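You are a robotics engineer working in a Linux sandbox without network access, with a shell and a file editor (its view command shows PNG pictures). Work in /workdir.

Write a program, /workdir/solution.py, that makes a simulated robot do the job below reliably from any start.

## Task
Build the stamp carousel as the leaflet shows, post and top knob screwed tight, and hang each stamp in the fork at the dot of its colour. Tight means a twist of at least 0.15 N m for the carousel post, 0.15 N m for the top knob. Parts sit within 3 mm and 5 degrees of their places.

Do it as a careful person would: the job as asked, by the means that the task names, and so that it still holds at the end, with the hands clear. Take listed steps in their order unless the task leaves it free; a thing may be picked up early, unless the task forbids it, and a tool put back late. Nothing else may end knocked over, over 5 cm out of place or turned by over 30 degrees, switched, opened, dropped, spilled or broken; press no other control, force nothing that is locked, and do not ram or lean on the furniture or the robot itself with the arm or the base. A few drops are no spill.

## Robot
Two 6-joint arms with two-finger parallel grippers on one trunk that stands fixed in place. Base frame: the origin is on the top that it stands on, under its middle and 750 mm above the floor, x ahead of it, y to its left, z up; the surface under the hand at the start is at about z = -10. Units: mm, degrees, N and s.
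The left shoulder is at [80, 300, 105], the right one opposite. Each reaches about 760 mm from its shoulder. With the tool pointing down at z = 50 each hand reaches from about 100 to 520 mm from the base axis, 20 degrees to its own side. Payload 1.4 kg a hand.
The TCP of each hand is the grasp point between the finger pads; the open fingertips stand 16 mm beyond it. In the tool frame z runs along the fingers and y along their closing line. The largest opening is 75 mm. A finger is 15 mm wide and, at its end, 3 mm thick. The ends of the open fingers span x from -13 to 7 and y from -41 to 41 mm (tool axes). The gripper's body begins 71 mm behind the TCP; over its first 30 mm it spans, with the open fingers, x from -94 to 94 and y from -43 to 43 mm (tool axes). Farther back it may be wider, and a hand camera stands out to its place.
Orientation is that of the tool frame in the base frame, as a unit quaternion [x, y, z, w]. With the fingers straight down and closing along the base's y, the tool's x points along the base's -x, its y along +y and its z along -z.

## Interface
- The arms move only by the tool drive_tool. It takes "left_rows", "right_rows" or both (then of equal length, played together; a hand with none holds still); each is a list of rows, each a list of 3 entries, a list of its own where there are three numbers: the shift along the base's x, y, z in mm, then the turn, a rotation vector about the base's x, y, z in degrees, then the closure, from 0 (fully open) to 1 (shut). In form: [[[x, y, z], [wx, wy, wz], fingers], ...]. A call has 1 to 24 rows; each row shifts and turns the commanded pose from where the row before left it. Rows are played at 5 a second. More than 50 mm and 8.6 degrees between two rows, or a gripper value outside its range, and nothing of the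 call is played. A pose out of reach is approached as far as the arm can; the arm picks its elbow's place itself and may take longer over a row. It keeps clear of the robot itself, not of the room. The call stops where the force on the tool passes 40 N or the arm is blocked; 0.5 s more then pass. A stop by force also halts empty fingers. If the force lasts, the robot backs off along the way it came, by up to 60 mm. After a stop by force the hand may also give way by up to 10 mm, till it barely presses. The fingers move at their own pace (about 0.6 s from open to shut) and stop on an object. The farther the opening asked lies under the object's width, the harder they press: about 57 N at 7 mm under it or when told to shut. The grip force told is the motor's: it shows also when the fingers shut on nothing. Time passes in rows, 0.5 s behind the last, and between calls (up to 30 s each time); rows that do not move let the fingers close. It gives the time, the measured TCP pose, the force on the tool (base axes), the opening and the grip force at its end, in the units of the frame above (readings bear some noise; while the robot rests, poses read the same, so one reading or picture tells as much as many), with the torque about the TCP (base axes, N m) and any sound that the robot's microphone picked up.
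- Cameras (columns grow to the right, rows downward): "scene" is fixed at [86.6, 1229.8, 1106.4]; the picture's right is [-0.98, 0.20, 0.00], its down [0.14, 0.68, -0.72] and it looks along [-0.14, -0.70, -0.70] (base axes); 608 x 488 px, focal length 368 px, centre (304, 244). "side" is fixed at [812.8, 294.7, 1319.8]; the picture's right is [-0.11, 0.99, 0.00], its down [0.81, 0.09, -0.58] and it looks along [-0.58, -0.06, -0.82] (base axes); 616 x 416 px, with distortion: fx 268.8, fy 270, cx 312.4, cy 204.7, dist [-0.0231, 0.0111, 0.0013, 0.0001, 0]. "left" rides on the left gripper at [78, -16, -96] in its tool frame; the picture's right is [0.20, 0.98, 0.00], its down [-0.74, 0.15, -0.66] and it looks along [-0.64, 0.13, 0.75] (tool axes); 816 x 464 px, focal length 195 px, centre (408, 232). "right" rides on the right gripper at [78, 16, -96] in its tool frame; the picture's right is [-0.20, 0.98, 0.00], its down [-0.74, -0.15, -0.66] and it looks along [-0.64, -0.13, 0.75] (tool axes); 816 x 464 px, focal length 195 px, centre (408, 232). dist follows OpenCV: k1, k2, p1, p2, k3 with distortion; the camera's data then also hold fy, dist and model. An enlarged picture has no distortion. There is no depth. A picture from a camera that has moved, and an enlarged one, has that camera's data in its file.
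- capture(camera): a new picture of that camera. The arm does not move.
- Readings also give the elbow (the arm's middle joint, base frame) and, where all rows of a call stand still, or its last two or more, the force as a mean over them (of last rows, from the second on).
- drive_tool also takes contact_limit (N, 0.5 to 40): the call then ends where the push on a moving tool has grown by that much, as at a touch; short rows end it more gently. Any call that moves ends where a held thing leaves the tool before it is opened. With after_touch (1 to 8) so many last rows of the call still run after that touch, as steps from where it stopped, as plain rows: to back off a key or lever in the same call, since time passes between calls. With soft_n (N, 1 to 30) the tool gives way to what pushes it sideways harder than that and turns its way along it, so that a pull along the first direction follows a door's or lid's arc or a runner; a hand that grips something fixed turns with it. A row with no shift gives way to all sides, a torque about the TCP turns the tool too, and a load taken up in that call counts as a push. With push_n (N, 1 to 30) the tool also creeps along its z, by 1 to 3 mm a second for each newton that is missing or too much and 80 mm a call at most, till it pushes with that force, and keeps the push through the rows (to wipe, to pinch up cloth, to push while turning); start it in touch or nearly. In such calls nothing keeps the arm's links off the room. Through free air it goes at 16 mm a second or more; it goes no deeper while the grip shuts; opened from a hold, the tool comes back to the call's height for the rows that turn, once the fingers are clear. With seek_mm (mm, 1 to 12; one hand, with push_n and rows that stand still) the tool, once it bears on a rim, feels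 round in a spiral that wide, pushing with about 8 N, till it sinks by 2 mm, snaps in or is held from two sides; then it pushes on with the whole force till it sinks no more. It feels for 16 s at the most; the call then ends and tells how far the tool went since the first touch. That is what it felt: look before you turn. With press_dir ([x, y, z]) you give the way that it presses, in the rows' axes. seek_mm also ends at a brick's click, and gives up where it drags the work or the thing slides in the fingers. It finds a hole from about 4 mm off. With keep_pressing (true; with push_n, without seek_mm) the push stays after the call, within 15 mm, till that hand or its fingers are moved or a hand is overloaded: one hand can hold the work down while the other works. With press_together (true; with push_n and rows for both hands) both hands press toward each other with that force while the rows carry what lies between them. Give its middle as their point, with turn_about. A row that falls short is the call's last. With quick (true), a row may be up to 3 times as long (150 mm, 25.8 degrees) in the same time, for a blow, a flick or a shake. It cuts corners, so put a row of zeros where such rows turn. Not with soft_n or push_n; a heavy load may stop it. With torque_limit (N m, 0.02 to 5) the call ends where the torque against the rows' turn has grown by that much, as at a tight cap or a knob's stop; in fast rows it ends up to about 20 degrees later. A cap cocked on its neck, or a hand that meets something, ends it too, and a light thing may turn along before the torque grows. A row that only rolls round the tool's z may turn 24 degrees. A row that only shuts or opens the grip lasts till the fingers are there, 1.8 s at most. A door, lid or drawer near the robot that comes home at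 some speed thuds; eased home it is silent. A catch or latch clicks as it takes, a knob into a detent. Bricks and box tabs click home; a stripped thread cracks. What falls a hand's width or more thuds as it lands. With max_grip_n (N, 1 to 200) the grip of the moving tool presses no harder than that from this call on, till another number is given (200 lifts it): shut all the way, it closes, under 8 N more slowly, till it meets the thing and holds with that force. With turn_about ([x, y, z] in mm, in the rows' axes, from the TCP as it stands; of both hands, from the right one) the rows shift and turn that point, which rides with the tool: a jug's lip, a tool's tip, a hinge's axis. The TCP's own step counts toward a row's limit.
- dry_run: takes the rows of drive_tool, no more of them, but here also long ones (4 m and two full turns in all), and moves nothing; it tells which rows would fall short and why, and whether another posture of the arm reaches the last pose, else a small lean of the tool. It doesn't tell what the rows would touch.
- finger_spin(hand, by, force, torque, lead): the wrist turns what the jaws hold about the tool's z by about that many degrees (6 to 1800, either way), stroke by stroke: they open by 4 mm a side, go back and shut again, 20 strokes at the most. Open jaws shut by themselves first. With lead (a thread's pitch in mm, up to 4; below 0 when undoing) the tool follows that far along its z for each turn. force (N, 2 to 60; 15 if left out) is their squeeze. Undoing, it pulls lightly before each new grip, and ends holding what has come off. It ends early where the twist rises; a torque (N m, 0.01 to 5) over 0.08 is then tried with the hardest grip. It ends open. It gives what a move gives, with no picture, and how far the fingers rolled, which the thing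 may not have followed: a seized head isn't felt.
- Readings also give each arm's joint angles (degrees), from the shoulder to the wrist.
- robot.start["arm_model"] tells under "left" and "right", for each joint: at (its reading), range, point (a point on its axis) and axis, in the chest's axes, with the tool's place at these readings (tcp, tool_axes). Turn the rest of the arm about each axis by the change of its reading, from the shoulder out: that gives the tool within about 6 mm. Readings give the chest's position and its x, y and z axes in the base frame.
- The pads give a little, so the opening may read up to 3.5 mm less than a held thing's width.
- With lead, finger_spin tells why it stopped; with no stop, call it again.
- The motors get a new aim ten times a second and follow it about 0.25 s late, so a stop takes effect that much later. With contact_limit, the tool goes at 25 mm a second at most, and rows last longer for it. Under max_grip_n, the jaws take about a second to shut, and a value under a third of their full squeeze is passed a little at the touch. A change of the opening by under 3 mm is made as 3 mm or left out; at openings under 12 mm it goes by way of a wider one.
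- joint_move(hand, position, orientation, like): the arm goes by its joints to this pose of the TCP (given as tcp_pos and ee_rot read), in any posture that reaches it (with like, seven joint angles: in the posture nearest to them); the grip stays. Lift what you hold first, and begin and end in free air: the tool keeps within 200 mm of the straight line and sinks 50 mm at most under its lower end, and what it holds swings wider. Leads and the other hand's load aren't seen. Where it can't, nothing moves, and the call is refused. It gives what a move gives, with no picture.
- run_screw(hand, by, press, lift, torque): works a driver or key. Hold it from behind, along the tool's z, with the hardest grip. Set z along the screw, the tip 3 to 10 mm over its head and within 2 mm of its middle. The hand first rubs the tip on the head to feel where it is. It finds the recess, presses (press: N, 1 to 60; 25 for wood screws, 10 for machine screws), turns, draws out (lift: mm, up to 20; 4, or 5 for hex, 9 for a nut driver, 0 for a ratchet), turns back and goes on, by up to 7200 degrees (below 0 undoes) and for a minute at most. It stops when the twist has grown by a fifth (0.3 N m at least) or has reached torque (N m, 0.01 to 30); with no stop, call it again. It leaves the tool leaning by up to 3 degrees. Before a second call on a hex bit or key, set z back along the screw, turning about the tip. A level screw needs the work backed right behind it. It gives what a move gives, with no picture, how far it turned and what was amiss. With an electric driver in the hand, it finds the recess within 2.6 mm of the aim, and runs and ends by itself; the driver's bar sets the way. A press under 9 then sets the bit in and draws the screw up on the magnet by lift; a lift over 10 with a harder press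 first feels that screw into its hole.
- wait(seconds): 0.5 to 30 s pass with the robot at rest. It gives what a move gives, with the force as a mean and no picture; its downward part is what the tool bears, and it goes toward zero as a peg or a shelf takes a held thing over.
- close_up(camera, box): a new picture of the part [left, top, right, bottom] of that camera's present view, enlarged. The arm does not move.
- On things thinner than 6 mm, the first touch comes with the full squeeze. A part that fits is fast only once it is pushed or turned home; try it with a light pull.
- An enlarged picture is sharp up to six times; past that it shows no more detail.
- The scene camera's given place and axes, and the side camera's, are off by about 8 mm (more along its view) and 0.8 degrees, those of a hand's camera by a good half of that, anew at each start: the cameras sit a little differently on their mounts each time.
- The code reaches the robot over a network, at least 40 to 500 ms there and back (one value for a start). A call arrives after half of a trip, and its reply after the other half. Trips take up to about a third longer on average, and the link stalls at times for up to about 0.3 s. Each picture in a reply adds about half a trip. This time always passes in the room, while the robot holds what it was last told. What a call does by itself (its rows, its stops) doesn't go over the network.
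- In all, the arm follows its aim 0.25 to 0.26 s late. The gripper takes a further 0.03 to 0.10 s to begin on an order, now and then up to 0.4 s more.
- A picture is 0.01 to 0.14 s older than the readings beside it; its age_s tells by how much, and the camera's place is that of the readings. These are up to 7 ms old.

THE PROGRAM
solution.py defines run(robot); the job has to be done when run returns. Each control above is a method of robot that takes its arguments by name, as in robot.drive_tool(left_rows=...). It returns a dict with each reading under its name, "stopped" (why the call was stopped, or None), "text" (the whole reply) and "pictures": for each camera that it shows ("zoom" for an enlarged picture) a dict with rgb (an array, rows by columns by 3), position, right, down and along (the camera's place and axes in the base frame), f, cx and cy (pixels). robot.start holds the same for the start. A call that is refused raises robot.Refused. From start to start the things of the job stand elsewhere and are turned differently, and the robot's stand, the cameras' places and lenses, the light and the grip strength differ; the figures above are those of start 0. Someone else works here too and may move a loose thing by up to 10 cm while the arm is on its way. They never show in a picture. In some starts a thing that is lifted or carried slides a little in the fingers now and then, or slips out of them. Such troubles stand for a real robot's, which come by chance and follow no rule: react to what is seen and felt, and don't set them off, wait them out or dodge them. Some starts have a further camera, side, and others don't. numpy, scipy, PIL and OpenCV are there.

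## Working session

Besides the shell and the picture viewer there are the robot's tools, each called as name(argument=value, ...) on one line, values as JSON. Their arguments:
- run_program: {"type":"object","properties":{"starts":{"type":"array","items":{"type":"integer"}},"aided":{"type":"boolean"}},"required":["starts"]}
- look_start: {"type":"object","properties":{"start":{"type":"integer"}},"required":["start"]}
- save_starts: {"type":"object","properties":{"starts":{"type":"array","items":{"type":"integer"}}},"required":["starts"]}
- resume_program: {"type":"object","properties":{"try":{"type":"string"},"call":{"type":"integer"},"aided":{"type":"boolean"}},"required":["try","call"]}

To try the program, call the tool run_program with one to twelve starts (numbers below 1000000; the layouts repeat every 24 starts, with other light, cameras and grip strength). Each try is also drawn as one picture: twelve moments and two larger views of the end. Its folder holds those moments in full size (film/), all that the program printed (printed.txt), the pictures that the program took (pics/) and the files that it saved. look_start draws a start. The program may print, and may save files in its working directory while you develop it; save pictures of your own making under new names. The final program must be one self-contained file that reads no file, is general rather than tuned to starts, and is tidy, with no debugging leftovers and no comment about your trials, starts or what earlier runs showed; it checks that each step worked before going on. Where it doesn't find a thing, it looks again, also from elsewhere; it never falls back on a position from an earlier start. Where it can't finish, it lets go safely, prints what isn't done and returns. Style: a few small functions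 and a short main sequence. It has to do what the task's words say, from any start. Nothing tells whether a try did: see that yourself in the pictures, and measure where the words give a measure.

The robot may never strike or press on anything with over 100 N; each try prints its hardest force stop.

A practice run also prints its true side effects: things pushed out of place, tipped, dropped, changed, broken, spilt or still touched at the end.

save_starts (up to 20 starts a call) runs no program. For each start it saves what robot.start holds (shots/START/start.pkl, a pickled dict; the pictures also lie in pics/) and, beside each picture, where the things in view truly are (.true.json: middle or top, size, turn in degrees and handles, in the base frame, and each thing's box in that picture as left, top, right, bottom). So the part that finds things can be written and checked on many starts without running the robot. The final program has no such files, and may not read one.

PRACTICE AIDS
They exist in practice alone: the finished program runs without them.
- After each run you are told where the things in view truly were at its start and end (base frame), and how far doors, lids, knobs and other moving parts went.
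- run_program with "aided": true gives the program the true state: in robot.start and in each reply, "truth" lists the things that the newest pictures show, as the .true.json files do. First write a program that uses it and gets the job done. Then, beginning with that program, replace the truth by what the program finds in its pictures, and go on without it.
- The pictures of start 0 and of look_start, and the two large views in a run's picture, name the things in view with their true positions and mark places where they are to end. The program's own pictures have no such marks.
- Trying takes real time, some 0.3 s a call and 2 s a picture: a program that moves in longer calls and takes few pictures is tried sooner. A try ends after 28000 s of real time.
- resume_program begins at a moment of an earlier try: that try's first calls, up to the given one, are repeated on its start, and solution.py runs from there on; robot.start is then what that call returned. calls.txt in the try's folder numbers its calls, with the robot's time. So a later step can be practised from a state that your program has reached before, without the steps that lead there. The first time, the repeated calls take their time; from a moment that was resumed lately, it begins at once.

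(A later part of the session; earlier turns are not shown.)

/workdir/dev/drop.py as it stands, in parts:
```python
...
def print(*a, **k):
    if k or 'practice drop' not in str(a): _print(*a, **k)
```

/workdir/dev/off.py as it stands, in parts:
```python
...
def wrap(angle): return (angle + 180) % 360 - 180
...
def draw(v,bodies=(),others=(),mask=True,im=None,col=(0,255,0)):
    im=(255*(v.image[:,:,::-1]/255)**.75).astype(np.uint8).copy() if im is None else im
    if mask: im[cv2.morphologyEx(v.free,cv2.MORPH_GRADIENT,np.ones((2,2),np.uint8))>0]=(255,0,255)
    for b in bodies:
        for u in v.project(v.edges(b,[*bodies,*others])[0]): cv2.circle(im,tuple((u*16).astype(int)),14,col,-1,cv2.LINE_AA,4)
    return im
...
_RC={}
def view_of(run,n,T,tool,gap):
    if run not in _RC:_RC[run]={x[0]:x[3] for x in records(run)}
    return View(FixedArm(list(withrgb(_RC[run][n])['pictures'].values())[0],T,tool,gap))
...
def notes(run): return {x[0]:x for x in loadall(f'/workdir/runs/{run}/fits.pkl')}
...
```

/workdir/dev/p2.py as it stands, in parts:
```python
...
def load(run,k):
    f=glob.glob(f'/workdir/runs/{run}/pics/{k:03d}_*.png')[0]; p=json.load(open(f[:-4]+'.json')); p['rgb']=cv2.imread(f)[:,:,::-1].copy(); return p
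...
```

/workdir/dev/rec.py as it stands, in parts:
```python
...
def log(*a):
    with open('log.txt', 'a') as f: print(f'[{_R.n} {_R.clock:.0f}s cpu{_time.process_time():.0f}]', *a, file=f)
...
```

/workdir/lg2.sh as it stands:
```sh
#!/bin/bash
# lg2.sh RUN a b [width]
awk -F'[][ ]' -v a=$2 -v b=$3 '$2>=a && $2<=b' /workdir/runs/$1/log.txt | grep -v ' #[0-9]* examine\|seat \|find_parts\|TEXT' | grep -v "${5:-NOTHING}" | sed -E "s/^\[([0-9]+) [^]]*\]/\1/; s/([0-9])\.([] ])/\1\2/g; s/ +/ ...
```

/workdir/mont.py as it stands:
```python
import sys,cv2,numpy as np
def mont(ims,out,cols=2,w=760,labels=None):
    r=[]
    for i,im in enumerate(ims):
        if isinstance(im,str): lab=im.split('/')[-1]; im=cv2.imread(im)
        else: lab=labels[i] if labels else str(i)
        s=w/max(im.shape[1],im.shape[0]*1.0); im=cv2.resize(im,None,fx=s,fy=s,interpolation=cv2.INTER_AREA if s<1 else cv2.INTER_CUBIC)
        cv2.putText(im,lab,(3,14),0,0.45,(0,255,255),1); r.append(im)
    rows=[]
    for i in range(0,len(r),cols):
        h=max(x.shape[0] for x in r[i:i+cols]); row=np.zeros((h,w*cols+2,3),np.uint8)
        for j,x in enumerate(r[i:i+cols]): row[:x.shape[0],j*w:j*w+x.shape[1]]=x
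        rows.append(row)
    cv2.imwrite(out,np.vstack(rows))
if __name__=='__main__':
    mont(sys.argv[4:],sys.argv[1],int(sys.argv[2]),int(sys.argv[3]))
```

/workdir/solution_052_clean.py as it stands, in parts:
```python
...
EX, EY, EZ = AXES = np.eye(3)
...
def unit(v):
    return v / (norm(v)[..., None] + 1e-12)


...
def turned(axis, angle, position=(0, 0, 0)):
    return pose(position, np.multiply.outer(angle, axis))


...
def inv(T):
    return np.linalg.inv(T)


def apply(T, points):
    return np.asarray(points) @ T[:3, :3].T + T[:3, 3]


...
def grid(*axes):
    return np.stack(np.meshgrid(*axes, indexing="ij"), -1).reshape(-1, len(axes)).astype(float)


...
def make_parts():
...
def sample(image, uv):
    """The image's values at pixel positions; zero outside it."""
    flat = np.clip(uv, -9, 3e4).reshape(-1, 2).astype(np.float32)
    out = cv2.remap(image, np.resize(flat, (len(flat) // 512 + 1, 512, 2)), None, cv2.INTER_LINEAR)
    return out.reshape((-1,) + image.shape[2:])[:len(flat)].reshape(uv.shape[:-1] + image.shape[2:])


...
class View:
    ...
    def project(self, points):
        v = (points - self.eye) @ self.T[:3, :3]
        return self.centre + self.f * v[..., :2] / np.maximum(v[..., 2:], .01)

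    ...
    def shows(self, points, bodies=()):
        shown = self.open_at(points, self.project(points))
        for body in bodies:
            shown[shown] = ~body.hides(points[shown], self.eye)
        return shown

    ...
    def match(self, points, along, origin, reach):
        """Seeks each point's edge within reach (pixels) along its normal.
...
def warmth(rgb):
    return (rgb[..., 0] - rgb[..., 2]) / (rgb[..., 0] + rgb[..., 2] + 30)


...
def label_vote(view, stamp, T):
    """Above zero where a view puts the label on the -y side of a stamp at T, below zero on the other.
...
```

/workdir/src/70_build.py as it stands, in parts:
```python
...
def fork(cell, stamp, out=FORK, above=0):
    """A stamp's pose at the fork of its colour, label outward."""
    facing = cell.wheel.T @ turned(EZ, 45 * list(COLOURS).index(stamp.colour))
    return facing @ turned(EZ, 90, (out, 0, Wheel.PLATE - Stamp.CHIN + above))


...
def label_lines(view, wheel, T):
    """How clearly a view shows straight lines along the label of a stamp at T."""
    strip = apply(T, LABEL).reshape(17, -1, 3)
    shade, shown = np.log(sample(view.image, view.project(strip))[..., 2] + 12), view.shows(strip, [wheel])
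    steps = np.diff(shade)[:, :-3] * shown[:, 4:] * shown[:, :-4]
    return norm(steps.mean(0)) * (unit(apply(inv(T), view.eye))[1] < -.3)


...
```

```bash
cd /workdir; cat dev/t4.py; cat src/30_view.py; grep -h SQUARE runs/053_*/log.txt | grep inspect | sed -E 's/^\[([0-9]+) [^]]*\]/\1/; s/ stamp//' | awk '{d=$6-$8; if (d>1.4||d<-1.4) print}' | cut -c1-150; grep -h SQUARE runs/053_*/log.txt | wc -l
```

```text
from t1 import *
A=[]
for tag,v,s,O,tt,vis in each():
    w=[o for o in O if o.name=='wheel'][0];t0=time.time()
    an=np.arange(-60,60.1,.5);sc=np.array([label_lines(v,w,T) for T in s.T@turned(EZ,an)]);t=an[sc.argmax()]
    e=unit(apply(inv(s.T),v.eye)-10*EZ);lv=label_vote(v,copy.copy(s),s.T@turned(EZ,t))
    A.append((t-tt,sc.max(),lv,e[1]))
    if abs(t-tt)>1.6 or sc.max()<.15 and e[1]<-.4:print(tag,s.name,t,tt,round(vis,2),sc.max().round(2),e,round(lv,2),round(time.time()-t0,1))
A=np.array(A);m=A[:,1]>.12;print(len(A),m.sum(),A[m,0].std(),np.percentile(A[A[:,3]<-.42,1:],[0,10,50,90],axis=0))
# ---------------------------------------------------------------- pictures

# Cuts through a finger, in the tool's frame: z, back x, front x, thickness.
FINGER = np.array([(16, -5.7, 5.7, 2.8), (-10.8, -30, 5.8, 7.6), (-22, -42, 6, 12.1), (-64, -94, 7, 31)])


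def hand_blocks(gap):
    """Convex point sets that cover the hand as its own camera sees it."""
    blocks = [grid((-100, 7), (-50, 50), (-67, -120))]
    for side in (-1, 1):
        cuts = [grid((back - m, front + m), side * (gap / 2 + np.array([-m, thick + m])), [z + m])
                for (z, back, front, thick), m in zip(FINGER, (.6, .8, 1.2, 2.5))]
        blocks += [np.vstack(pair) for pair in zip(cuts, cuts[1:])]
    return blocks


def sample(image, uv):
    """The image's values at pixel positions; zero outside it."""
    flat = np.clip(uv, -9, 3e4).reshape(-1, 2).astype(np.float32)
    out = cv2.remap(image, np.resize(flat, (len(flat) // 512 + 1, 512, 2)), None, cv2.INTER_LINEAR)
    return out.reshape((-1,) + image.shape[2:])[:len(flat)].reshape(uv.shape[:-1] + image.shape[2:])


def likeness(colours, rgb):
    """How well colours match a given one, from 0 to 1, allowing for shade."""
    mix = np.float32([(1 / 3, 1, 0), (1 / 3, -1, 1), (1 / 3, 0, -1)])
    wanted = np.log(np.float32(rgb) + 12) @ mix
    allowed = np.float32([.45, *.1 + .25 * abs(wanted[1:])])
    return np.exp(-norm((np.log(colours + 12) @ mix - wanted) / allowed) ** 2 / 2)


class View:
    """A new picture from a hand's camera, enlarged to a span in mm round a point if one is given."""

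    def __init__(self, arm, point=None, span=None):
        if point is None:
            picture = arm.robot.capture(camera=arm.name)["pictures"][arm.name]
        else:
            picture = arm.robot.close_up(camera=arm.name, box=self.box(arm, point, span))["pictures"]["zoom"]
        self.f, self.centre = picture["f"], np.array([picture["cx"], picture["cy"]]) - .5
        self.arm, self.state, self.gap = arm, (arm.motors, arm.play), arm.gap
        self.image = cv2.GaussianBlur(np.float32(picture["rgb"] * arm.balance), (0, 0), 1.0)
        self.locate()

    @staticmethod
    def box(arm, point, span):
        whole = arm.robot.start["pictures"][arm.name]
        size, v = np.array(whole["rgb"].shape[1::-1]), apply(inv(arm.tool @ arm.camera), point)
        depth = max(v[2], 1)
        half = size / 2 * np.clip(whole["f"] * span * norm(v) / depth ** 2 / size[1], 1 / 6, 1)
        middle = np.clip(whole["f"] * v[:2] / depth + (whole["cx"], whole["cy"]), half, size - half)
        return np.r_[middle - half, middle + half].round().astype(int).tolist()

    def locate(self):
        """Places the camera by the arm's present calibration, and masks the hand."""
        self.tool = self.arm.tool_at(*self.state)
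        self.T = self.tool @ self.arm.camera
        self.eye = self.T[:3, 3]
        self.free = np.pad(np.full(np.array(self.image.shape[:2]) - 6, 2, np.uint8), 3)
        for block in hand_blocks(self.gap):
            outline = self.project(apply(self.tool, block)).clip(-3e4, 3e4).astype(np.int32)
            cv2.fillConvexPoly(self.free, cv2.convexHull(outline), 1)

    def project(self, points):
        v = (points - self.eye) @ self.T[:3, :3]
        return self.centre + self.f * v[..., :2] / np.maximum(v[..., 2:], .01)

    def scale(self, point):
        """Pixels to the millimetre at a point."""
        return self.f / max((point - self.eye) @ self.T[:3, 2], 30)

    def open_at(self, points, uv):
        """Whether the hand leaves points in sight at the given pixels."""
        points, eye = apply(inv(self.tool), points), apply(inv(self.tool), self.eye)
        exits = points + (eye - points) * (5 - points[..., :1]) / (eye[0] - points[..., :1] + 1e-9)
        between = (np.maximum(abs(points), abs(exits))[..., 1] < self.gap / 2 + 1) & (exits[..., 2] > -60)
        return sample(self.free, uv) > ((points[..., 0] < 8) & ~between)

    def shows(self, points, bodies=()):
        shown = self.open_at(points, self.project(points))
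        for body in bodies:
            shown[shown] = ~body.hides(points[shown], self.eye)
        return shown

    def edges(self, body, others=()):
        """The points of a body's edges that should be in sight, with their directions."""
        step = max(6 / self.scale(body.T[:3, 3]), norm(body.bounds[1] - body.bounds[0]) / 120)
        points, along = joined(body.edges(apply(inv(body.T), self.eye), step))
        points, along = apply(body.T, points), along @ body.T[:3, :3].T
        shown = self.shows(points, {body, *others})
        return points[shown], along[shown]

    def trace(self, points, along):
        """Where edge points fall in the picture, and their normals there."""
        uv = self.project(points)
        return uv, unit(self.project(points + .1 * along) - uv)[:, ::-1] * [1, -1]

    def contrast(self, body, shifts, blur, others=()):
        """For each shift of a body, how well its edges stand out within blur (mm)."""
        points, along = (column[::len(column) // 120 + 1] for column in self.edges(body, others))
        across = self.trace(points, along)[1] * max(1.5, blur * self.scale(body.T[:3, 3]))
        uv = self.project(points + shifts[:, None])
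        a, b = sample(self.image, uv + across), sample(self.image, uv - across)
        free = self.open_at(points, uv + across) & self.open_at(points, uv - across)
        step = (a - b) / ((a + b).mean(-1, keepdims=True) / 2 + 25) * free[..., None]
        step /= np.hypot(norm(step), .25)[..., None]
        return np.sqrt((step[:, 1:] * step[:, :-1]).sum(-1).clip(0)).sum(1) / (len(points) + 8)

    def tint(self, body, shifts):
        """For each shift of a body, how much of it shows its own colour."""
        if body.rgb is None:
            return 0
        points = apply(body.T, body.core)
        uv = self.project(points + shifts[:, None])
        return (likeness(sample(self.image, uv), body.rgb) * self.open_at(points, uv)).mean(1)

    def match(self, points, along, origin, reach):
        """Seeks each point's edge within reach (pixels) along its normal.

        Gives the offsets, how clear each edge is, and how the offsets answer to a twist about origin."""
        uv, normal = self.trace(points, along)
        k = np.arange(-reach - 1, reach + 1.01, .5)
        line, aside = uv[:, None] + k[:, None] * normal[:, None], normal[:, None, ::-1] * [1, -1]
        colour = sum(sample(self.image, line + a * aside) for a in (-2, 0, 2)) / 3
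        slope = norm(colour[:, 2:] - colour[:, :-2]) / (colour.mean((1, 2))[:, None] + 25)
        a, b, c = slope[:, :-2], slope[:, 1:-1], slope[:, 2:]
        merit = b * (b >= a) * (b >= c) * np.exp(-(k[2:-2] / reach) ** 2) * self.open_at(points[:, None], line[:, 2:-2])
        best = np.arange(len(uv)), merit.argmax(1)
        a, b, c = a[best], b[best], c[best]
        offset = k[2:-2][best[1]] + .5 * np.clip(.5 * (a - c) / (a - 2 * b + c - 1e-9), -1, 1)
        pull = 10 * np.stack([((self.project(points + .1 * axis) - uv) * normal).sum(1) for axis in AXES], 1)
        return (offset, np.clip(b / .03, 0, 1) ** 2 * (merit[best] > 0),
                np.c_[pull, np.radians(np.cross(points - origin, pull))])


def robust_step(matches, sofar, prior):
    """The twist that best meets the matched edges, and their information on it."""
    offset, clear, slope, noise = (np.concatenate(column) for column in zip(*matches))
    step = np.zeros(6)
    for widen in (3, 2, 1.5, 1, 1):
        trust = clear / noise ** 2 / (1 + ((offset - slope @ step) / (widen * noise)) ** 2) / 6
        information = slope.T * trust @ slope
        step = np.linalg.solve(information + prior, slope.T @ (trust * offset) - prior @ sofar)
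    met = (abs(offset - slope @ step) < 1.5 * noise) * clear
    return step, information, met.sum() / (len(met) + 8)


def fit(body, views, spread, others=(), reach=3., frame=np.eye(4)):
    """Moves a body onto its edges in the views; spread is the doubt in its pose along the frame's axes.

    Gives the share of the edges that were met, and the information on the pose."""
    start, axes = body.T, np.kron(np.eye(2), frame[:3, :3]) / spread
    for mm in np.r_[np.geomspace(reach, .5, 5), .5]:
        origin, matches = body.T[:3, 3], []
        for view in views:
            pixels = np.clip(mm * view.scale(origin), 2, 30)
            points, along = view.edges(body, others)
            matches.append((*view.match(points, along, origin, pixels), np.full(len(points), pixels / 4)))
        step, information, share = robust_step(matches, twist_between(start, body.T), axes @ axes.T)
        body.T = nudged(body.T, step)
    return share, information


def search(body, views, poses, radius, step, others=(), heights=(0,), axes=AXES, disagree=0):
    """Puts the body at the one of the poses, shifted within radius, where it stands out best. Gives that score.

    The views may disagree on the shift by some steps."""
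    span = step * np.arange(-(radius // step), radius // step + 1)
    shifts, scores = grid(span, span, heights) @ axes, []
    for body.T in poses:
        seen = [view.contrast(body, shifts, .6 * step, others) + view.tint(body, shifts) / 2 for view in views]
        seen = np.reshape(seen, (len(views), len(span), len(span), -1))
        for _ in range(disagree):
            seen = .05 * seen + .95 * ndimage.maximum_filter(seen, (1, 3, 3, 1))
        scores.append(seen.mean(0).ravel())
    which, shift = np.unravel_index(np.argmax(scores), np.shape(scores))
    body.T = pose(shifts[shift]) @ poses[which]
    return np.max(scores)


def track(body, view, stages, spread, others=(), frame=np.eye(4), heights=(0,)):
    """Fits a body, searching ever wider sets of poses till it fits well. Gives the share of its edges met."""
    best = -1, body.T
    for poses, radius in stages:
        search(body, [view], poses, radius, max(1.3, radius / 7), others, heights, frame[:3, :3].T)
        share = fit(body, [view], spread, others, 2.5, frame)[0]
        if share > best[0] + .06:
            best = share, body.T
        if share > .6:
            break
    share, body.T = best
    return share


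707 SQUARE blue True turn -0.5 true -180.0 [(-0.5, 0.58)] [] calls 3 5s ['inspect']
726 SQUARE orange True turn -0.5 true 1.0 [(-0.5, 0.73)] [] calls 4 11s ['inspect']
1087 SQUARE white True turn -0.5 true -180.0 [(-0.5, 0.47)] [] calls 3 6s ['inspect']
820 SQUARE green True turn 0.0 true -180.0 [(0.0, 0.4)] [] calls 3 5s ['inspect']
660 SQUARE green True turn -0.0 true -180.0 [(0.0, 0.48)] [] calls 3 6s ['inspect']
876 SQUARE green True turn -0.0 true -180.0 [(0.0, 0.48)] [] calls 3 6s ['inspect']
1000 SQUARE green True turn 0.0 true -180.0 [(0.0, 0.46)] [] calls 3 6s ['inspect']
922 SQUARE white True turn -0.0 true -179.0 [(0.0, 0.38)] [] calls 3 7s ['inspect']
940 SQUARE orange True turn -1.8 true -45.0 [(-37.5, 0.18), (-45.5, 0.68), (42.0, 0.26)] [-0.0] calls 9 16s ['inspect']
1055 SQUARE white True turn 0.0 true -179.0 [(0.0, 0.39)] [] calls 3 6s ['inspect']
1147 SQUARE white True turn 0.5 true -180.0 [(0.5, 0.39)] [] calls 3 6s ['inspect']
875 SQUARE black True turn 0.5 true -179.0 [(0.5, 0.46)] [] calls 4 9s ['inspect']
1042 SQUARE black True turn -0.0 true -180.0 [(0.0, 0.46)] [] calls 3 5s ['inspect']
831 SQUARE blue True turn 1.0 true -179.0 [(1.0, 0.52)] [] calls 3 6s ['inspect']
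1019 SQUARE blue True turn 0.5 true -179.0 [(0.5, 0.54)] [] calls 4 11s ['inspect']
1124 SQUARE blue True turn 1.0 true -178.0 [(1.0, 0.52)] [] calls 3 6s ['inspect']
901 SQUARE black True turn -1.5 true 179.0 [(-1.5, 0.46)] [] calls 4 10s ['inspect']
1052 SQUARE black True turn -1.5 true 179.0 [(-1.5, 0.48)] [] calls 3 6s ['inspect']
1148 SQUARE black True turn -1.5 true 178.0 [(-1.5, 0.5)] [] calls 3 4s ['inspect']
627 SQUARE blue True turn 0.0 true 179.0 [(0.0, 0.48)] [] calls 3 4s ['inspect']
738 SQUARE blue True turn -0.5 true -180.0 [(-0.5, 0.52)] [] calls 3 4s ['inspect']
834 SQUARE blue True turn -0.5 true -180.0 [(-0.5, 0.51)] [] calls 3 4s ['inspect']
1009 SQUARE blue True turn -0.5 true 179.0 [(-0.5, 0.54)] [] calls 3 5s ['inspect']
1089 SQUARE blue True turn 1.5 true 179.0 [(1.5, 0.54)] [] calls 3 5s ['inspect']
396
```

```bash
cd /workdir; cat dev/t1.py; sed -n 40,80p dev/off.py; grep -n "def warmth" -A6 src/*.py
```

```text
from off import *
import off
label=grid((-18,0,18),[-11],(4,10,16))
def cases():
  if os.path.exists('/tmp/t1.pkl'):return pickle.load(open('/tmp/t1.pkl','rb'))
  C=[]
  for f in sorted(glob.glob('/workdir/runs/0[45][81]*/fits.pkl')):
    run=f.split('/')[-2];off._RC.clear();k0=0
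    for k,x in notes(run).items():
        if x[5]!='refit_stack' or len(x[1])<2 or x[1][0][0]!='wheel' or k<k0+5:continue
        k0=k;P=make_parts();B=[]
        for n,T in x[1]+x[4]:P[n].T=T;B.append(P[n])
        v=note_view(run,x);TT={t['name'].split()[0]:t for t in off._RC[run][v.n].get('truth') or [] if t['name'].endswith(('stamp','wheel'))};v.arm=None
        for n,place in x[1][1:]:
            s=P[n];vis=v.shows(apply(place,label),B).mean()
            if vis<.6 or s.colour not in TT or 'stamp' not in TT:continue
            C.append((run[:3]+run[9:]+':'+str(k),vars(v),n,x[1]+x[4],wrap(TT[s.colour]['yaw']-TT['stamp']['yaw']-45*list(COLOURS).index(s.colour)),vis))
  pickle.dump(C,open('/tmp/t1.pkl','wb'));return C
def each():
  for tag,vv,n,BB,tt,vis in cases():
    v=object.__new__(View);vars(v).update(vv);P=make_parts()
    for m,T in BB:P[m].T=T
    yield tag,v,P[n],[P[m] for m,_ in BB if m!=n],tt,vis
if __name__=='__main__':
  ims=[];labs=[]
  for tag,v,s,O,tt,vis in each():
    place=s.T;sh=track(s,v,[(place@spins(s,np.arange(-6,7,3)),3)],(2,2,1,.3,.3,10),O);t=bearing((inv(place)@s.T)[:3,0])
    if abs(t-tt)>3.5 and len(ims)<12:ims.append(crop(v,s,draw(v,[s],O),1.));labs.append(f'{tag} {t:.1f} {tt} {(inv(place)@s.T)[:3,3].round(1)}')
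  mont(ims,'/tmp/m.png',4,420,labs)
    """serves the recorded pictures of one standstill"""
    def __init__(s,R): s.start=withrgb(R[0][3])
    def capture(s,camera): return withrgb(s.now[0][1])
    def close_up(s,camera,box): return withrgb(min([x for x in s.now if 'box' in x[0]],key=lambda x:abs(np.array(x[0]['box'])-box).sum())[1]) if len(s.now)>1 else {'pictures':{'zoom':s.capture(camera)['pictures'][camera]}}
def refine_shape(make,p0,sigma,items,reaches=(2,1.5,1,.7,.5,.5,.4)):
    """items: [views, T, spread, others]"""
    p=np.array(p0,float);sigma=np.array(sigma,float)
    for mm in reaches:
        H=np.diag(1/sigma**2);g=H@(p0-p);sh=[]
        for it in items:
            views,T,spread,others=it;b=make(p);b.T=T;sh.append(fit(b,views,spread,others,reach=max(mm,.5))[0]);T=it[1]=b.T;rows=[]
            for v in views:
                step=max(6/v.scale(T[:3,3]),norm(b.bounds[1]-b.bounds[0])/150)*1.0137;eye=apply(inv(T),v.eye)
                P,A=joined(b.edges(eye,step));ok=v.shows(apply(T,P),[b,*others]);Pw=apply(T,P)[ok];Aw=A[ok]@T[:3,:3].T
                px=np.clip(mm*v.scale(T[:3,3]),2,30);off,clear,J=v.match(Pw,Aw,T[:3,3],px);uv,nn=v.trace(Pw,Aw);K=[]
                for i in range(len(p)):
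                    P2=joined(make(p+1e-4*np.eye(len(p))[i]).edges(eye,step))[0]
                    K.append(((v.project(apply(T,P2)[ok])-uv)*nn).sum(1)*1e4 if len(P2)==len(P) else 0*off)
                w=np.sqrt(clear/(px/4)**2/(1+(off/(px/4))**2)/6);rows.append(w[:,None]*np.c_[J,np.array(K).T,off])
            M=np.vstack(rows);M=M.T@M;M[:6,:6]+=np.diag(1/np.square(spread,dtype=float));S=M[6:,6:]-M[6:,:6]@np.linalg.solve(M[:6,:6],M[:6,6:])
            H+=S[:-1,:-1];g+=S[:-1,-1]
        p+=np.linalg.solve(H,g)*1.3
    print('shape',p,'+-',np.sqrt(np.diag(inv(H))),'share',np.mean(sh).round(2),len(sh));return p
def loadall(f):
    R=[]
    with open(f,'rb') as g:
        while 1:
            try:R.append(pickle.load(g))
            except EOFError:return R
class FixedArm:
    def __init__(s,pic,T,tool,gap):s.robot=s;s.name='x';s.balance=1;s.pic=pic;s.motors=s.play=None;s.gap=gap;s.camera=inv(tool)@T;s.t=tool
    def capture(s,camera):return {'pictures':{'x':s.pic}}
    def tool_at(s,*a):return s.t
_RC={}
def view_of(run,n,T,tool,gap):
    if run not in _RC:_RC[run]={x[0]:x[3] for x in records(run)}
    return View(FixedArm(list(withrgb(_RC[run][n])['pictures'].values())[0],T,tool,gap))
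def fits_of(runs,name,minshare=0):
    for run in runs:
        for k,bodies,views,share,others in loadall(sorted(glob.glob(f'/workdir/runs/{run}'))[-1]+'/fits.pkl'):
            for n,T in bodies:
src/35_calib.py:59:def warmth(rgb):
src/35_calib.py-60-    return (rgb[..., 0] - rgb[..., 2]) / (rgb[..., 0] + rgb[..., 2] + 30)
src/35_calib.py-61-
src/35_calib.py-62-
src/35_calib.py-63-def spot_wheel(wheel, view, places):
src/35_calib.py-64-    """Puts the wheel at the place where its ring of dots shows best. Gives a score up to 1."""
src/35_calib.py-65-    places = places[view.shows(places) | view.shows(places + 30 * EX) | view.shows(places + 30 * EY)]
```

```bash
cd /workdir; sed -n 80,120p dev/off.py; cat > dev/t5.py <<'EOF'
from off import *
import off,re
def cases():
  if os.path.exists('/tmp/t5.pkl'):return pickle.load(open('/tmp/t5.pkl','rb'))
  C=[]
  for d in sorted(glob.glob('/workdir/runs/053_*')):
    run=d.split('/')[-1];off._RC.clear();N=notes(run)
    for l in open(d+'/log.txt'):
        m=re.match(r'\[(\d+) .*SQUARE (\w+ stamp) \w+ turn \S+ true (\S+) .* calls (\d+)',l)
        if not m:continue
        n1,name,tt,k=int(m[1]),m[2],float(m[3]),int(m[4]);V=[]
        for x in N.values():
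            n,T,tool,gap=x[2][0]
            if x[5]=='refit_stack' and n1-k<n<n1:
                v=view_of(run,n+1,T,tool,gap);v.image=(v.image*x[7][0]).round().clip(0,255).astype(np.uint8);v.arm=None
                V.append((vars(v),x[1][0][1]))
        C.append((run[9:]+':'+str(n1),name,tt,V))
  pickle.dump(C,open('/tmp/t5.pkl','wb'));return C
class Cl:pass
def each():
  for tag,name,tt,V in cases():
    L=[]
    for vv,W in V:
        v=object.__new__(View);vars(v).update(vv);v.image=np.float32(v.image);P=make_parts();c=Cl();c.wheel=P['wheel'];c.wheel.T=W;s=P[name];s.T=fork(c,s);L.append((v,c.wheel,s))
    yield tag,tt,L
if __name__=='__main__':
  A=[];ims=[];labs=[]
  for tag,tt,L in each():
    for v,w,s in L:
        flip=abs(tt)>90;T=s.T@turned(EZ,wrap(tt+180*flip));e=unit(apply(inv(T),v.eye)-10*EZ)
        strip=apply(T,grid(np.arange(-13,13,.5),[-10.2],(8,10,12)));vis=v.shows(strip,[w]).mean()
        c=sample(v.image,v.project(strip));sh=np.log(c.mean(1)+12);st=abs(sh[6:]-sh[:-6])
        r=(flip,label_vote(v,s,T),label_lines(v,w,T),vis,e[1],np.percentile(st,70),np.percentile(st,90),np.median(warmth(c)));A.append(r)
        if (r[1]>-.2 if flip else r[1]<.2) and vis>.5:
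            print(tag,s.name,tt,np.round(r,2))
            if len(ims)<16:ims.append(draw(v));labs.append(f'{tag} {tt} {r[1]:.2f}')
  A=np.array(A)
  for f in(0,1):print(f,(A[:,0]==f).sum());print(np.percentile(A[(A[:,0]==f)&(A[:,3]>.9)],[0,2,10,50,90,98,100],axis=0))
  mont(ims,'/tmp/m.png',4,400,labs)
EOF
cd dev; python3 t5.py | tail -70
```

```text
            for n,T in bodies:
                if n.endswith(name) and share>=minshare:
                    P=make_parts();O=[]
                    for m,U in others+bodies:
                        if m in P and m!=n:P[m].T=U;O.append(P[m])
                    yield run,k,[view_of(run,*v) for v in views[-2:]],T,O
def crop(v,b,im,m=1.25):
    u=v.project(apply(b.T,grid(*b.bounds.T)));c=(u.min(0)+u.max(0))/2;h=int(np.ptp(u,axis=0).max()/2*m)
    return cv2.getRectSubPix(im,(2*h,2*h),tuple(map(float,c)))
def replay_survey(run):
    """calibrated whole views of a recorded survey (cached)"""
    cache=f'/workdir/runs/{run}/survey.pkl';R=records(run);rob=Stills(R);cell=Cell(rob);P=cell.parts
    if not os.path.exists(cache):
        stands=[];out=[]
        for n,name,kw,r in R[1:]:
            if name=='capture':stands.append([])
            if r['pictures'] and stands:stands[-1].append((kw,r,n))
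        for arm in cell.arms:
            n=arm.name;M=inv(tp(R[0][3],n))@cp(R[0][3]['pictures'][n]);fing=None;S=[];VV=[]
            for st in [s for s in stands if s[0][0]['camera']==n][:9]:
                st=[x for x in st if x[2]<st[0][2]+4]+[(R[st[0][2]-1][2],R[st[0][2]-1][3],0)]*(R[st[0][2]-1][1]=='close_up')
                rob.now=st;m=joints(inv(arm.nominal_mount)@cp(list(st[-1][1]['pictures'].values())[0])@inv(M));arm.play=np.clip(m-arm.motors,-1,1);arm.motors=m
                if fing is None:fing=sight_fingers(arm);calibrate(arm,fing,[],[])
                v=View(arm);VV.append(v);v.n=st[0][2]
                S+=filter(None,[sight_landmark(arm,v,b,sp) for b,sp in((P['wheel'],spot_wheel),(P['foot'],spot_foot))])
                v.state=(joints(inv(arm.nominal_mount)@cp(st[0][1]['pictures'][n])@inv(M)),arm.play)
                calibrate(arm,fing,S,[b for b in(P['wheel'],P['foot']) if b.T is not None and n=='left'])
            for v in VV:v.locate();out.append((v.n,v.T,v.tool,v.gap))
            print(run,n,[(s.body.name[0],twist_between(s.body.T,arm.tool_at(*s.state)@arm.camera@s.seen)[2].round(1)) for s in S])
        pickle.dump((out,P['wheel'].T,P['foot'].T),open(cache,'wb'))
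    out,P['wheel'].T,P['foot'].T=pickle.load(open(cache,'rb'));T=truths(R);f,w=T['carousel foot'],T['stamp wheel']
    a=wrap(bearing(P['wheel'].T[:3,3]-P['foot'].T[:3,3])-bearing(np.subtract(w['centre'],f['centre'])))
    G=turned(EZ,a,P['foot'].T[:3,3])@pose(-np.array([*f['centre'][:2],f['foot_top_z'][0]]))
    for t in T.values():t['at']=apply(G,t['centre']);t['turn']=t['yaw']+a
    views=[view_of(run,*v) for v in out]
    for v,o in zip(views,out):v.arm.name=list(_RC[run][o[0]]['pictures'])[0]
    for arm in cell.arms:
        V=[v for v in views if v.arm.name==arm.name]
        if V:arm.balance=130/np.ma.median(colours_at(V,apply(P['wheel'].T,circle(4*EZ,56,9)[0])),(0,1)).filled(130)
        for v in V:v.image*=arm.balance
    _RC.clear();return cell,views,T
15:709 black stamp 1.0 [ 0.   -0.    0.79  1.   -0.71  0.03  0.51  0.11]
15:836 black stamp 1.0 [ 0.   -0.    0.78  1.   -0.69  0.02  0.5   0.12]
19:535 green stamp -180.0 [ 1.   -0.    0.44  1.   -0.68  0.02  0.03  0.38]
19:593 red stamp 1.0 [ 0.   -0.    0.75  1.   -0.7   0.06  0.76  0.11]
19:627 black stamp -10.0 [ 0.   -0.    0.74  1.   -0.71  0.05  0.71  0.13]
19:627 black stamp -10.0 [ 0.   -0.    0.74  1.   -0.62  0.06  0.56  0.13]
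19:653 black stamp -10.0 [ 0.   -0.    0.75  1.   -0.71  0.06  0.76  0.13]
19:653 black stamp -10.0 [ 0.   -0.    0.82  1.   -0.66  0.06  0.76  0.12]
19:660 green stamp -180.0 [ 1.   -0.    0.48  1.   -0.67  0.02  0.03  0.38]
19:664 red stamp 0.0 [ 0.   -0.    0.75  1.   -0.68  0.07  0.77  0.12]
19:712 black stamp -1.0 [ 0.   -0.    0.75  1.   -0.69  0.04  0.78  0.15]
19:869 black stamp -1.0 [ 0.   -0.    0.73  1.   -0.68  0.05  0.72  0.14]
19:883 red stamp 0.0 [ 0.   -0.    0.77  1.   -0.71  0.07  0.77  0.1 ]
19:1016 black stamp 0.0 [ 0.   -0.    0.77  1.   -0.72  0.05  0.71  0.13]
22:895 red stamp -1.0 [ 0.   -0.    0.94  1.   -0.71  0.05  1.05  0.13]
22:923 black stamp 0.0 [ 0.   -0.    1.05  1.   -0.73  0.06  0.72  0.11]
22:992 red stamp -1.0 [ 0.   -0.    0.93  1.   -0.71  0.03  1.06  0.14]
22:1116 red stamp -1.0 [ 0.   -0.    0.94  1.   -0.71  0.03  1.03  0.13]
22:1205 red stamp -1.0 [ 0.   -0.    0.95  1.   -0.72  0.03  1.01  0.13]
3:699 black stamp -30.0 [ 0.   -0.    0.95  1.   -0.69  0.03  0.75  0.11]
3:699 black stamp -30.0 [ 0.   -0.    0.66  1.   -0.36  0.06  0.33  0.14]
3:721 black stamp -30.0 [ 0.   -0.    0.8   1.   -0.43  0.03  0.39  0.13]
3:721 black stamp -30.0 [ 0.   -0.    0.92  1.   -0.7   0.02  0.76  0.11]
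3:782 black stamp -1.0 [ 0.   -0.    1.    1.   -0.75  0.04  0.75  0.13]
3:837 black stamp -2.0 [ 0.   -0.    1.11  1.   -0.74  0.03  0.78  0.13]
3:958 white stamp -1.0 [ 0.   -0.    0.47  1.   -0.51  0.05  0.09  0.12]
3:958 white stamp -1.0 [ 0.   -0.4   0.02  1.   -0.4   0.03  0.06  0.21]
3:1049 white stamp 0.0 [ 0.   -0.5   0.07  1.   -0.5   0.02  0.03  0.24]
3:1059 black stamp -1.0 [ 0.   -0.    0.93  1.   -0.74  0.03  0.82  0.11]
374:794 black stamp 1.0 [ 0.   -0.    0.81  1.   -0.68  0.03  0.62  0.12]
374:830 orange stamp -45.0 [ 0.   -0.    0.    1.   -0.16  0.05  0.09  0.14]
374:925 black stamp 1.0 [ 0.   -0.    0.88  1.   -0.68  0.04  0.71  0.17]
374:940 orange stamp -45.0 [ 0.   -0.    0.    1.   -0.14  0.05  0.1   0.14]
374:1068 orange stamp -45.0 [ 0.   -0.    0.    1.   -0.16  0.05  0.1   0.14]
374:1068 orange stamp -45.0 [ 0.   -0.    0.    1.   -0.11  0.06  0.1   0.11]
374:1071 black stamp 1.0 [ 0.   -0.    0.87  1.   -0.68  0.04  0.61  0.16]
374:1154 black stamp 0.0 [ 0.   -0.    0.79  1.   -0.67  0.04  0.65  0.13]
5:787 red stamp 0.0 [ 0.   -0.    0.84  1.   -0.72  0.06  0.95  0.12]
5:1020 red stamp -1.0 [ 0.   -0.    0.87  1.   -0.69  0.06  0.91  0.12]
6:984 purple stamp 45.0 [0.   0.   0.   1.   0.11 0.04 0.08 0.19]
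6:1015 purple stamp 45.0 [0.   0.   0.   1.   0.1  0.04 0.08 0.19]
7:1021 purple stamp 20.0 [ 0.   -0.    0.58  1.   -0.38  0.06  0.61  0.11]
7:1126 red stamp 0.0 [ 0.   -0.    0.85  1.   -0.69  0.07  0.89  0.13]
8:612 red stamp -4.0 [ 0.   -0.    0.77  1.   -0.66  0.04  0.87  0.13]
8:612 red stamp -4.0 [ 0.   -0.    0.9   1.   -0.73  0.05  1.    0.11]
8:639 red stamp -4.0 [ 0.   -0.    0.76  1.   -0.66  0.05  0.97  0.12]
8:639 red stamp -4.0 [ 0.   -0.    0.87  1.   -0.73  0.06  0.95  0.11]
8:722 black stamp -14.0 [ 0.   -0.    0.9   1.   -0.68  0.04  0.86  0.1 ]
8:746 black stamp -14.0 [ 0.   -0.    1.01  1.   -0.66  0.04  0.74  0.12]
8:842 black stamp 32.0 [ 0.   -0.    0.74  1.   -0.54  0.03  0.69  0.14]
8:842 black stamp 32.0 [ 0.   -0.    0.99  1.   -0.74  0.02  0.86  0.09]
8:897 black stamp 0.0 [ 0.   -0.    0.87  1.   -0.68  0.03  0.78  0.13]
8:1025 black stamp 0.0 [ 0.   -0.    0.96  1.   -0.69  0.02  0.79  0.12]
8:1108 black stamp 0.0 [ 0.   -0.    0.95  1.   -0.7   0.04  0.69  0.12]
0 461
[[ 0.   -0.5   0.    1.   -0.8   0.02  0.03  0.05]
 [ 0.    0.    0.    1.   -0.78  0.03  0.21  0.07]
 [ 0.   -0.    0.68  1.   -0.75  0.06  0.65  0.1 ]
 [ 0.    1.38  0.83  1.   -0.69  0.41  0.99  0.12]
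 [ 0.    1.5   0.98  1.   -0.52  0.72  1.24  0.14]
 [ 0.    1.57  1.04  1.   -0.29  0.84  1.29  0.16]
 [ 0.    1.6   1.11  1.    0.11  1.02  1.32  0.24]]
1 31
[[ 1.   -0.79  0.32  1.   -0.79  0.01  0.01  0.24]
 [ 1.   -0.78  0.34  1.   -0.78  0.01  0.01  0.25]
 [ 1.   -0.76  0.36  1.   -0.76  0.01  0.01  0.27]
 [ 1.   -0.68  0.46  1.   -0.68  0.01  0.02  0.33]
 [ 1.   -0.43  0.53  1.   -0.44  0.02  0.03  0.36]
 [ 1.    0.    0.55  1.   -0.43  0.02  0.04  0.38]
 [ 1.    0.    0.57  1.   -0.43  0.02  0.04  0.38]]
```

View /tmp/m.png

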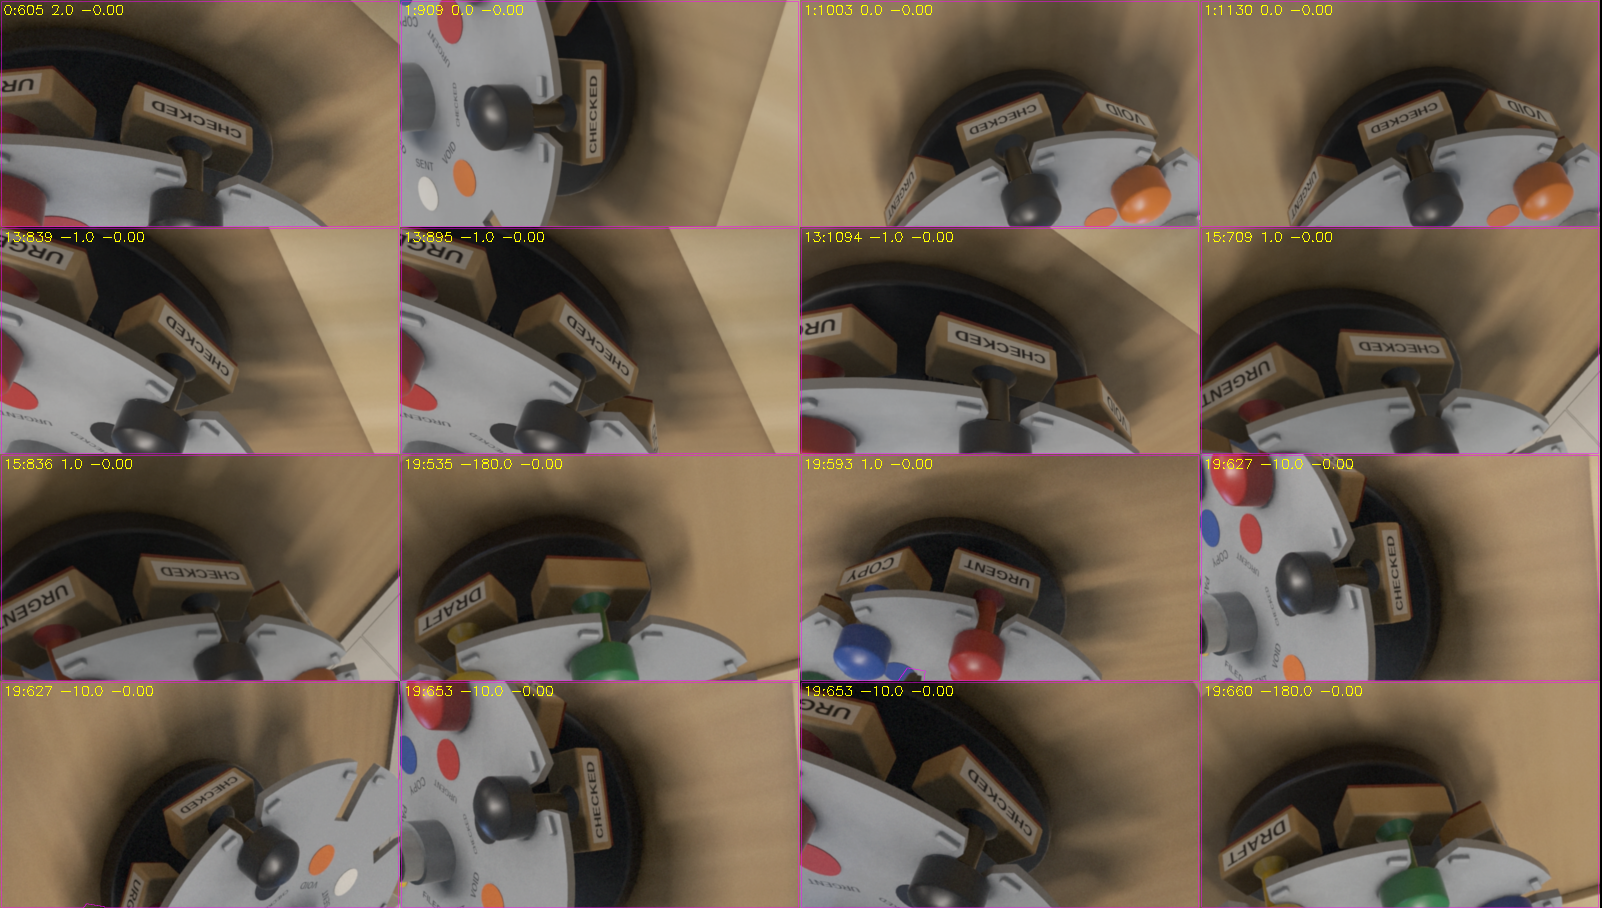

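```bash
cd /workdir/dev; cat > t6.py <<'EOF'
from t5 import *
ims=[];labs=[]
for tag,tt,L in each():
    an=np.arange(-60,60.1,.5)
    for v,w,s in L:
        T=s.T@turned(EZ,wrap(tt+180*(abs(tt)>90)))
        l=label_lines(v,w,T)
        if l<.5 and abs(tt)<90 and len(ims)<16:s.T=T;ims.append(draw(v,[s],[w]));labs.append(f'{tag} {tt} {l:.2f}')
mont(ims,'/tmp/m.png',4,400,labs)
EOF
python3 t6.py
```

```text
(no output)
```

View /tmp/m.png

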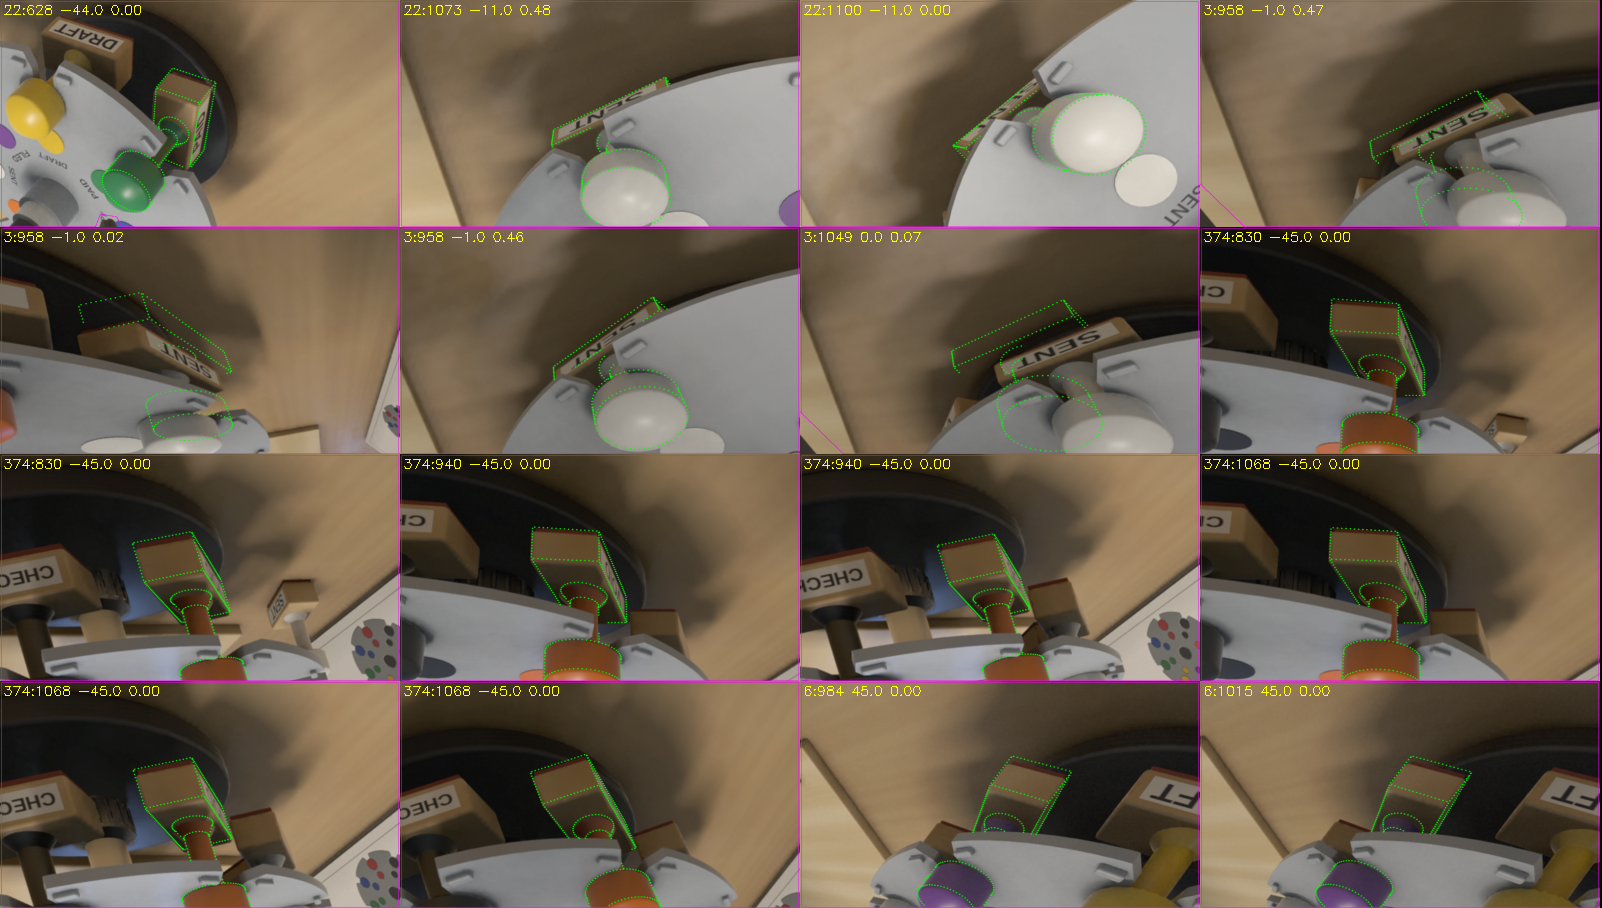

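```bash
cd /workdir; ./lg2.sh 053_start3 935 962 200 rock; ./lg2.sh 053_start3 1036 1062 200 rock; grep -h "refit_stack" runs/053_*/log.txt | awk '{print $7}' | sort -n | awk '{a[NR]=$1} END{for(i=1;i<=25;i++)printf "%s ",a[i]; print NR}'
```

```text
935 #249 refit_stack wheel 0.81 at [414.2 149.8 81.5] lean 1.0 moved [1.9 0.7 -0.6 -0.1 -0.2 0] err [-4 -0 2] y-0 t1
936 #250 measure_load white stamp 0.60 at [509.5 119 50.8] lean 1.0 moved [-0 0.5 -0.1 0 0 -0.1] err [-3 -0 -2] y0 t1
939 #251 refit_stack wheel 0.69 at [417.7 151.5 80.6] lean 0.9 moved [3.5 1.6 -0.9 0.3 -0.1 -1.7] err [-1 1 1] y-0 t1
943 #252 refit_stack wheel 0.73 at [417.3 150.2 80.9] lean 0.3 moved [-0.4 -1.2 0.3 0.3 0.5 0.3] err [-1 0 1] y-1 t0
946 #253 refit_stack wheel 0.74 at [417.8 150.2 80.7] lean 0.5 moved [0.6 -0 -0.2 -0.1 -0.1 0.1] err [-1 0 1] y-1 t0
949 #255 refit_stack wheel 0.27 at [408.6 152.5 80.1] lean 1.9 moved [-9.2 2.3 -0.6 -1.3 1 0.4] err [-10 3 1] y-0 t0
949 TROUBLE the carousel is not where it was ['run,run,build,attempt,install,hangs_square,refit_stack']
953 #256 refit_stack wheel 0.27 at [417.8 151.3 81.2] lean 1.1 moved [0 1.1 0.6 0.4 1.3 0.4] err [-0 1 2] y-0 t0
953 TROUBLE the carousel is not where it was ['run,run,build,attempt,install,hangs_square,refit_stack']
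957 #257 refit_stack wheel 0.59 at [407.5 147.8 82.1] lean 0.4 moved [-10.3 -2.5 1.4 0.2 -0.2 -0.5] err [-11 -2 2] y-1 t0
958 SQUARE white stamp True turn 0.0 true -1.0 [(-9.0, 0.06), (56.5, 0.11), (0.0, 0.51)] [-0.48, -0.42] calls 11 23s ['install']
958 DONE install white stamp:[459.0, 135.0, 66.0] y72.0 t0
958 BEGIN install purple stamp
958 grasp set_aside left 16 45 cost 24
961 #258 refit purple stamp 0.65 at [190.8 -58.9 3.5] lean 16.2 moved [-2.2 0.2 -1.2 -0.4 0.5 0.3] err [-4 1 -3] y-0 t17
1036 #289 refit_stack wheel 0.44 at [417.1 151.5 80] lean 0.6 moved [-0.6 0.6 -1.7 0.6 -0.1 0.6] err [-1 0 0] y1 t0
1039 #290 refit_stack wheel 0.50 at [416.1 150.7 79.6] lean 0.3 moved [-1 -0.8 -0.3 -0.6 0.4 -0.6] err [-2 -0 0] y0 t0
1040 SQUARE yellow stamp True turn -1.7 true -1.0 [(-2.0, 1.0), (-1.5, 0.98)] [] calls 6 11s ['inspect']
1042 #291 refit_stack wheel 0.47 at [417.4 152.3 80] lean 0.2 moved [1.3 1.6 0.4 0.1 0.1 0.1] err [-1 1 0] y0 t0
1043 SQUARE purple stamp True turn 0.5 true 1.0 [(0.5, 0.96)] [] calls 3 6s ['inspect']
1045 #292 refit_stack wheel 0.24 at [418.1 148.7 80.6] lean 1.6 moved [0.7 -3.6 0.6 -1.4 -0.3 0.7] err [-0 -2 1] y1 t0
1045 TROUBLE the carousel is not where it was ['run,run,build,attempt,inspect,hangs_square,refit_stack']
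1048 #293 refit_stack wheel 0.52 at [408.4 148.2 81.3] lean 0.4 moved [-9 -4.1 1.3 -0 -0.3 -0.7] err [-10 -3 2] y-1 t0
1049 SQUARE white stamp True turn -0.0 true 0.0 [(3.5, 0.07), (0.0, 0.53)] [-0.5] calls 6 9s ['inspect']
1052 #294 refit_stack wheel 0.49 at [409.7 149.4 82.7] lean 0.6 moved [1.4 1.2 1.4 0 0.9 0.3] err [-8 -2 3] y-0 t0
1053 SQUARE orange stamp True turn -0.5 true 0.0 [(-0.5, 0.8)] [] calls 4 10s ['inspect']
1055 #295 refit_stack wheel 0.44 at [416.2 151.9 81.9] lean 0.5 moved [6.5 2.5 -0.8 -0.2 -0.3 0.3] err [-2 1 2] y0 t0
1058 #296 refit_stack wheel 0.45 at [416.8 150.7 82.3] lean 0.7 moved [0.6 -1.2 0.4 -0.3 -0.2 0.8] err [-1 -0 3] y1 t0
1059 SQUARE black stamp True turn -2.0 true -1.0 [(-2.0, 1.0), (-2.0, 1.02)] [] calls 6 9s ['inspect']
1062 END
is is is is 0.24 0.27 0.27 0.32 0.37 0.38 0.38 0.39 0.39 0.39 0.40 0.40 0.41 0.41 0.42 0.42 0.42 0.42 0.42 0.42 0.42 1448
```

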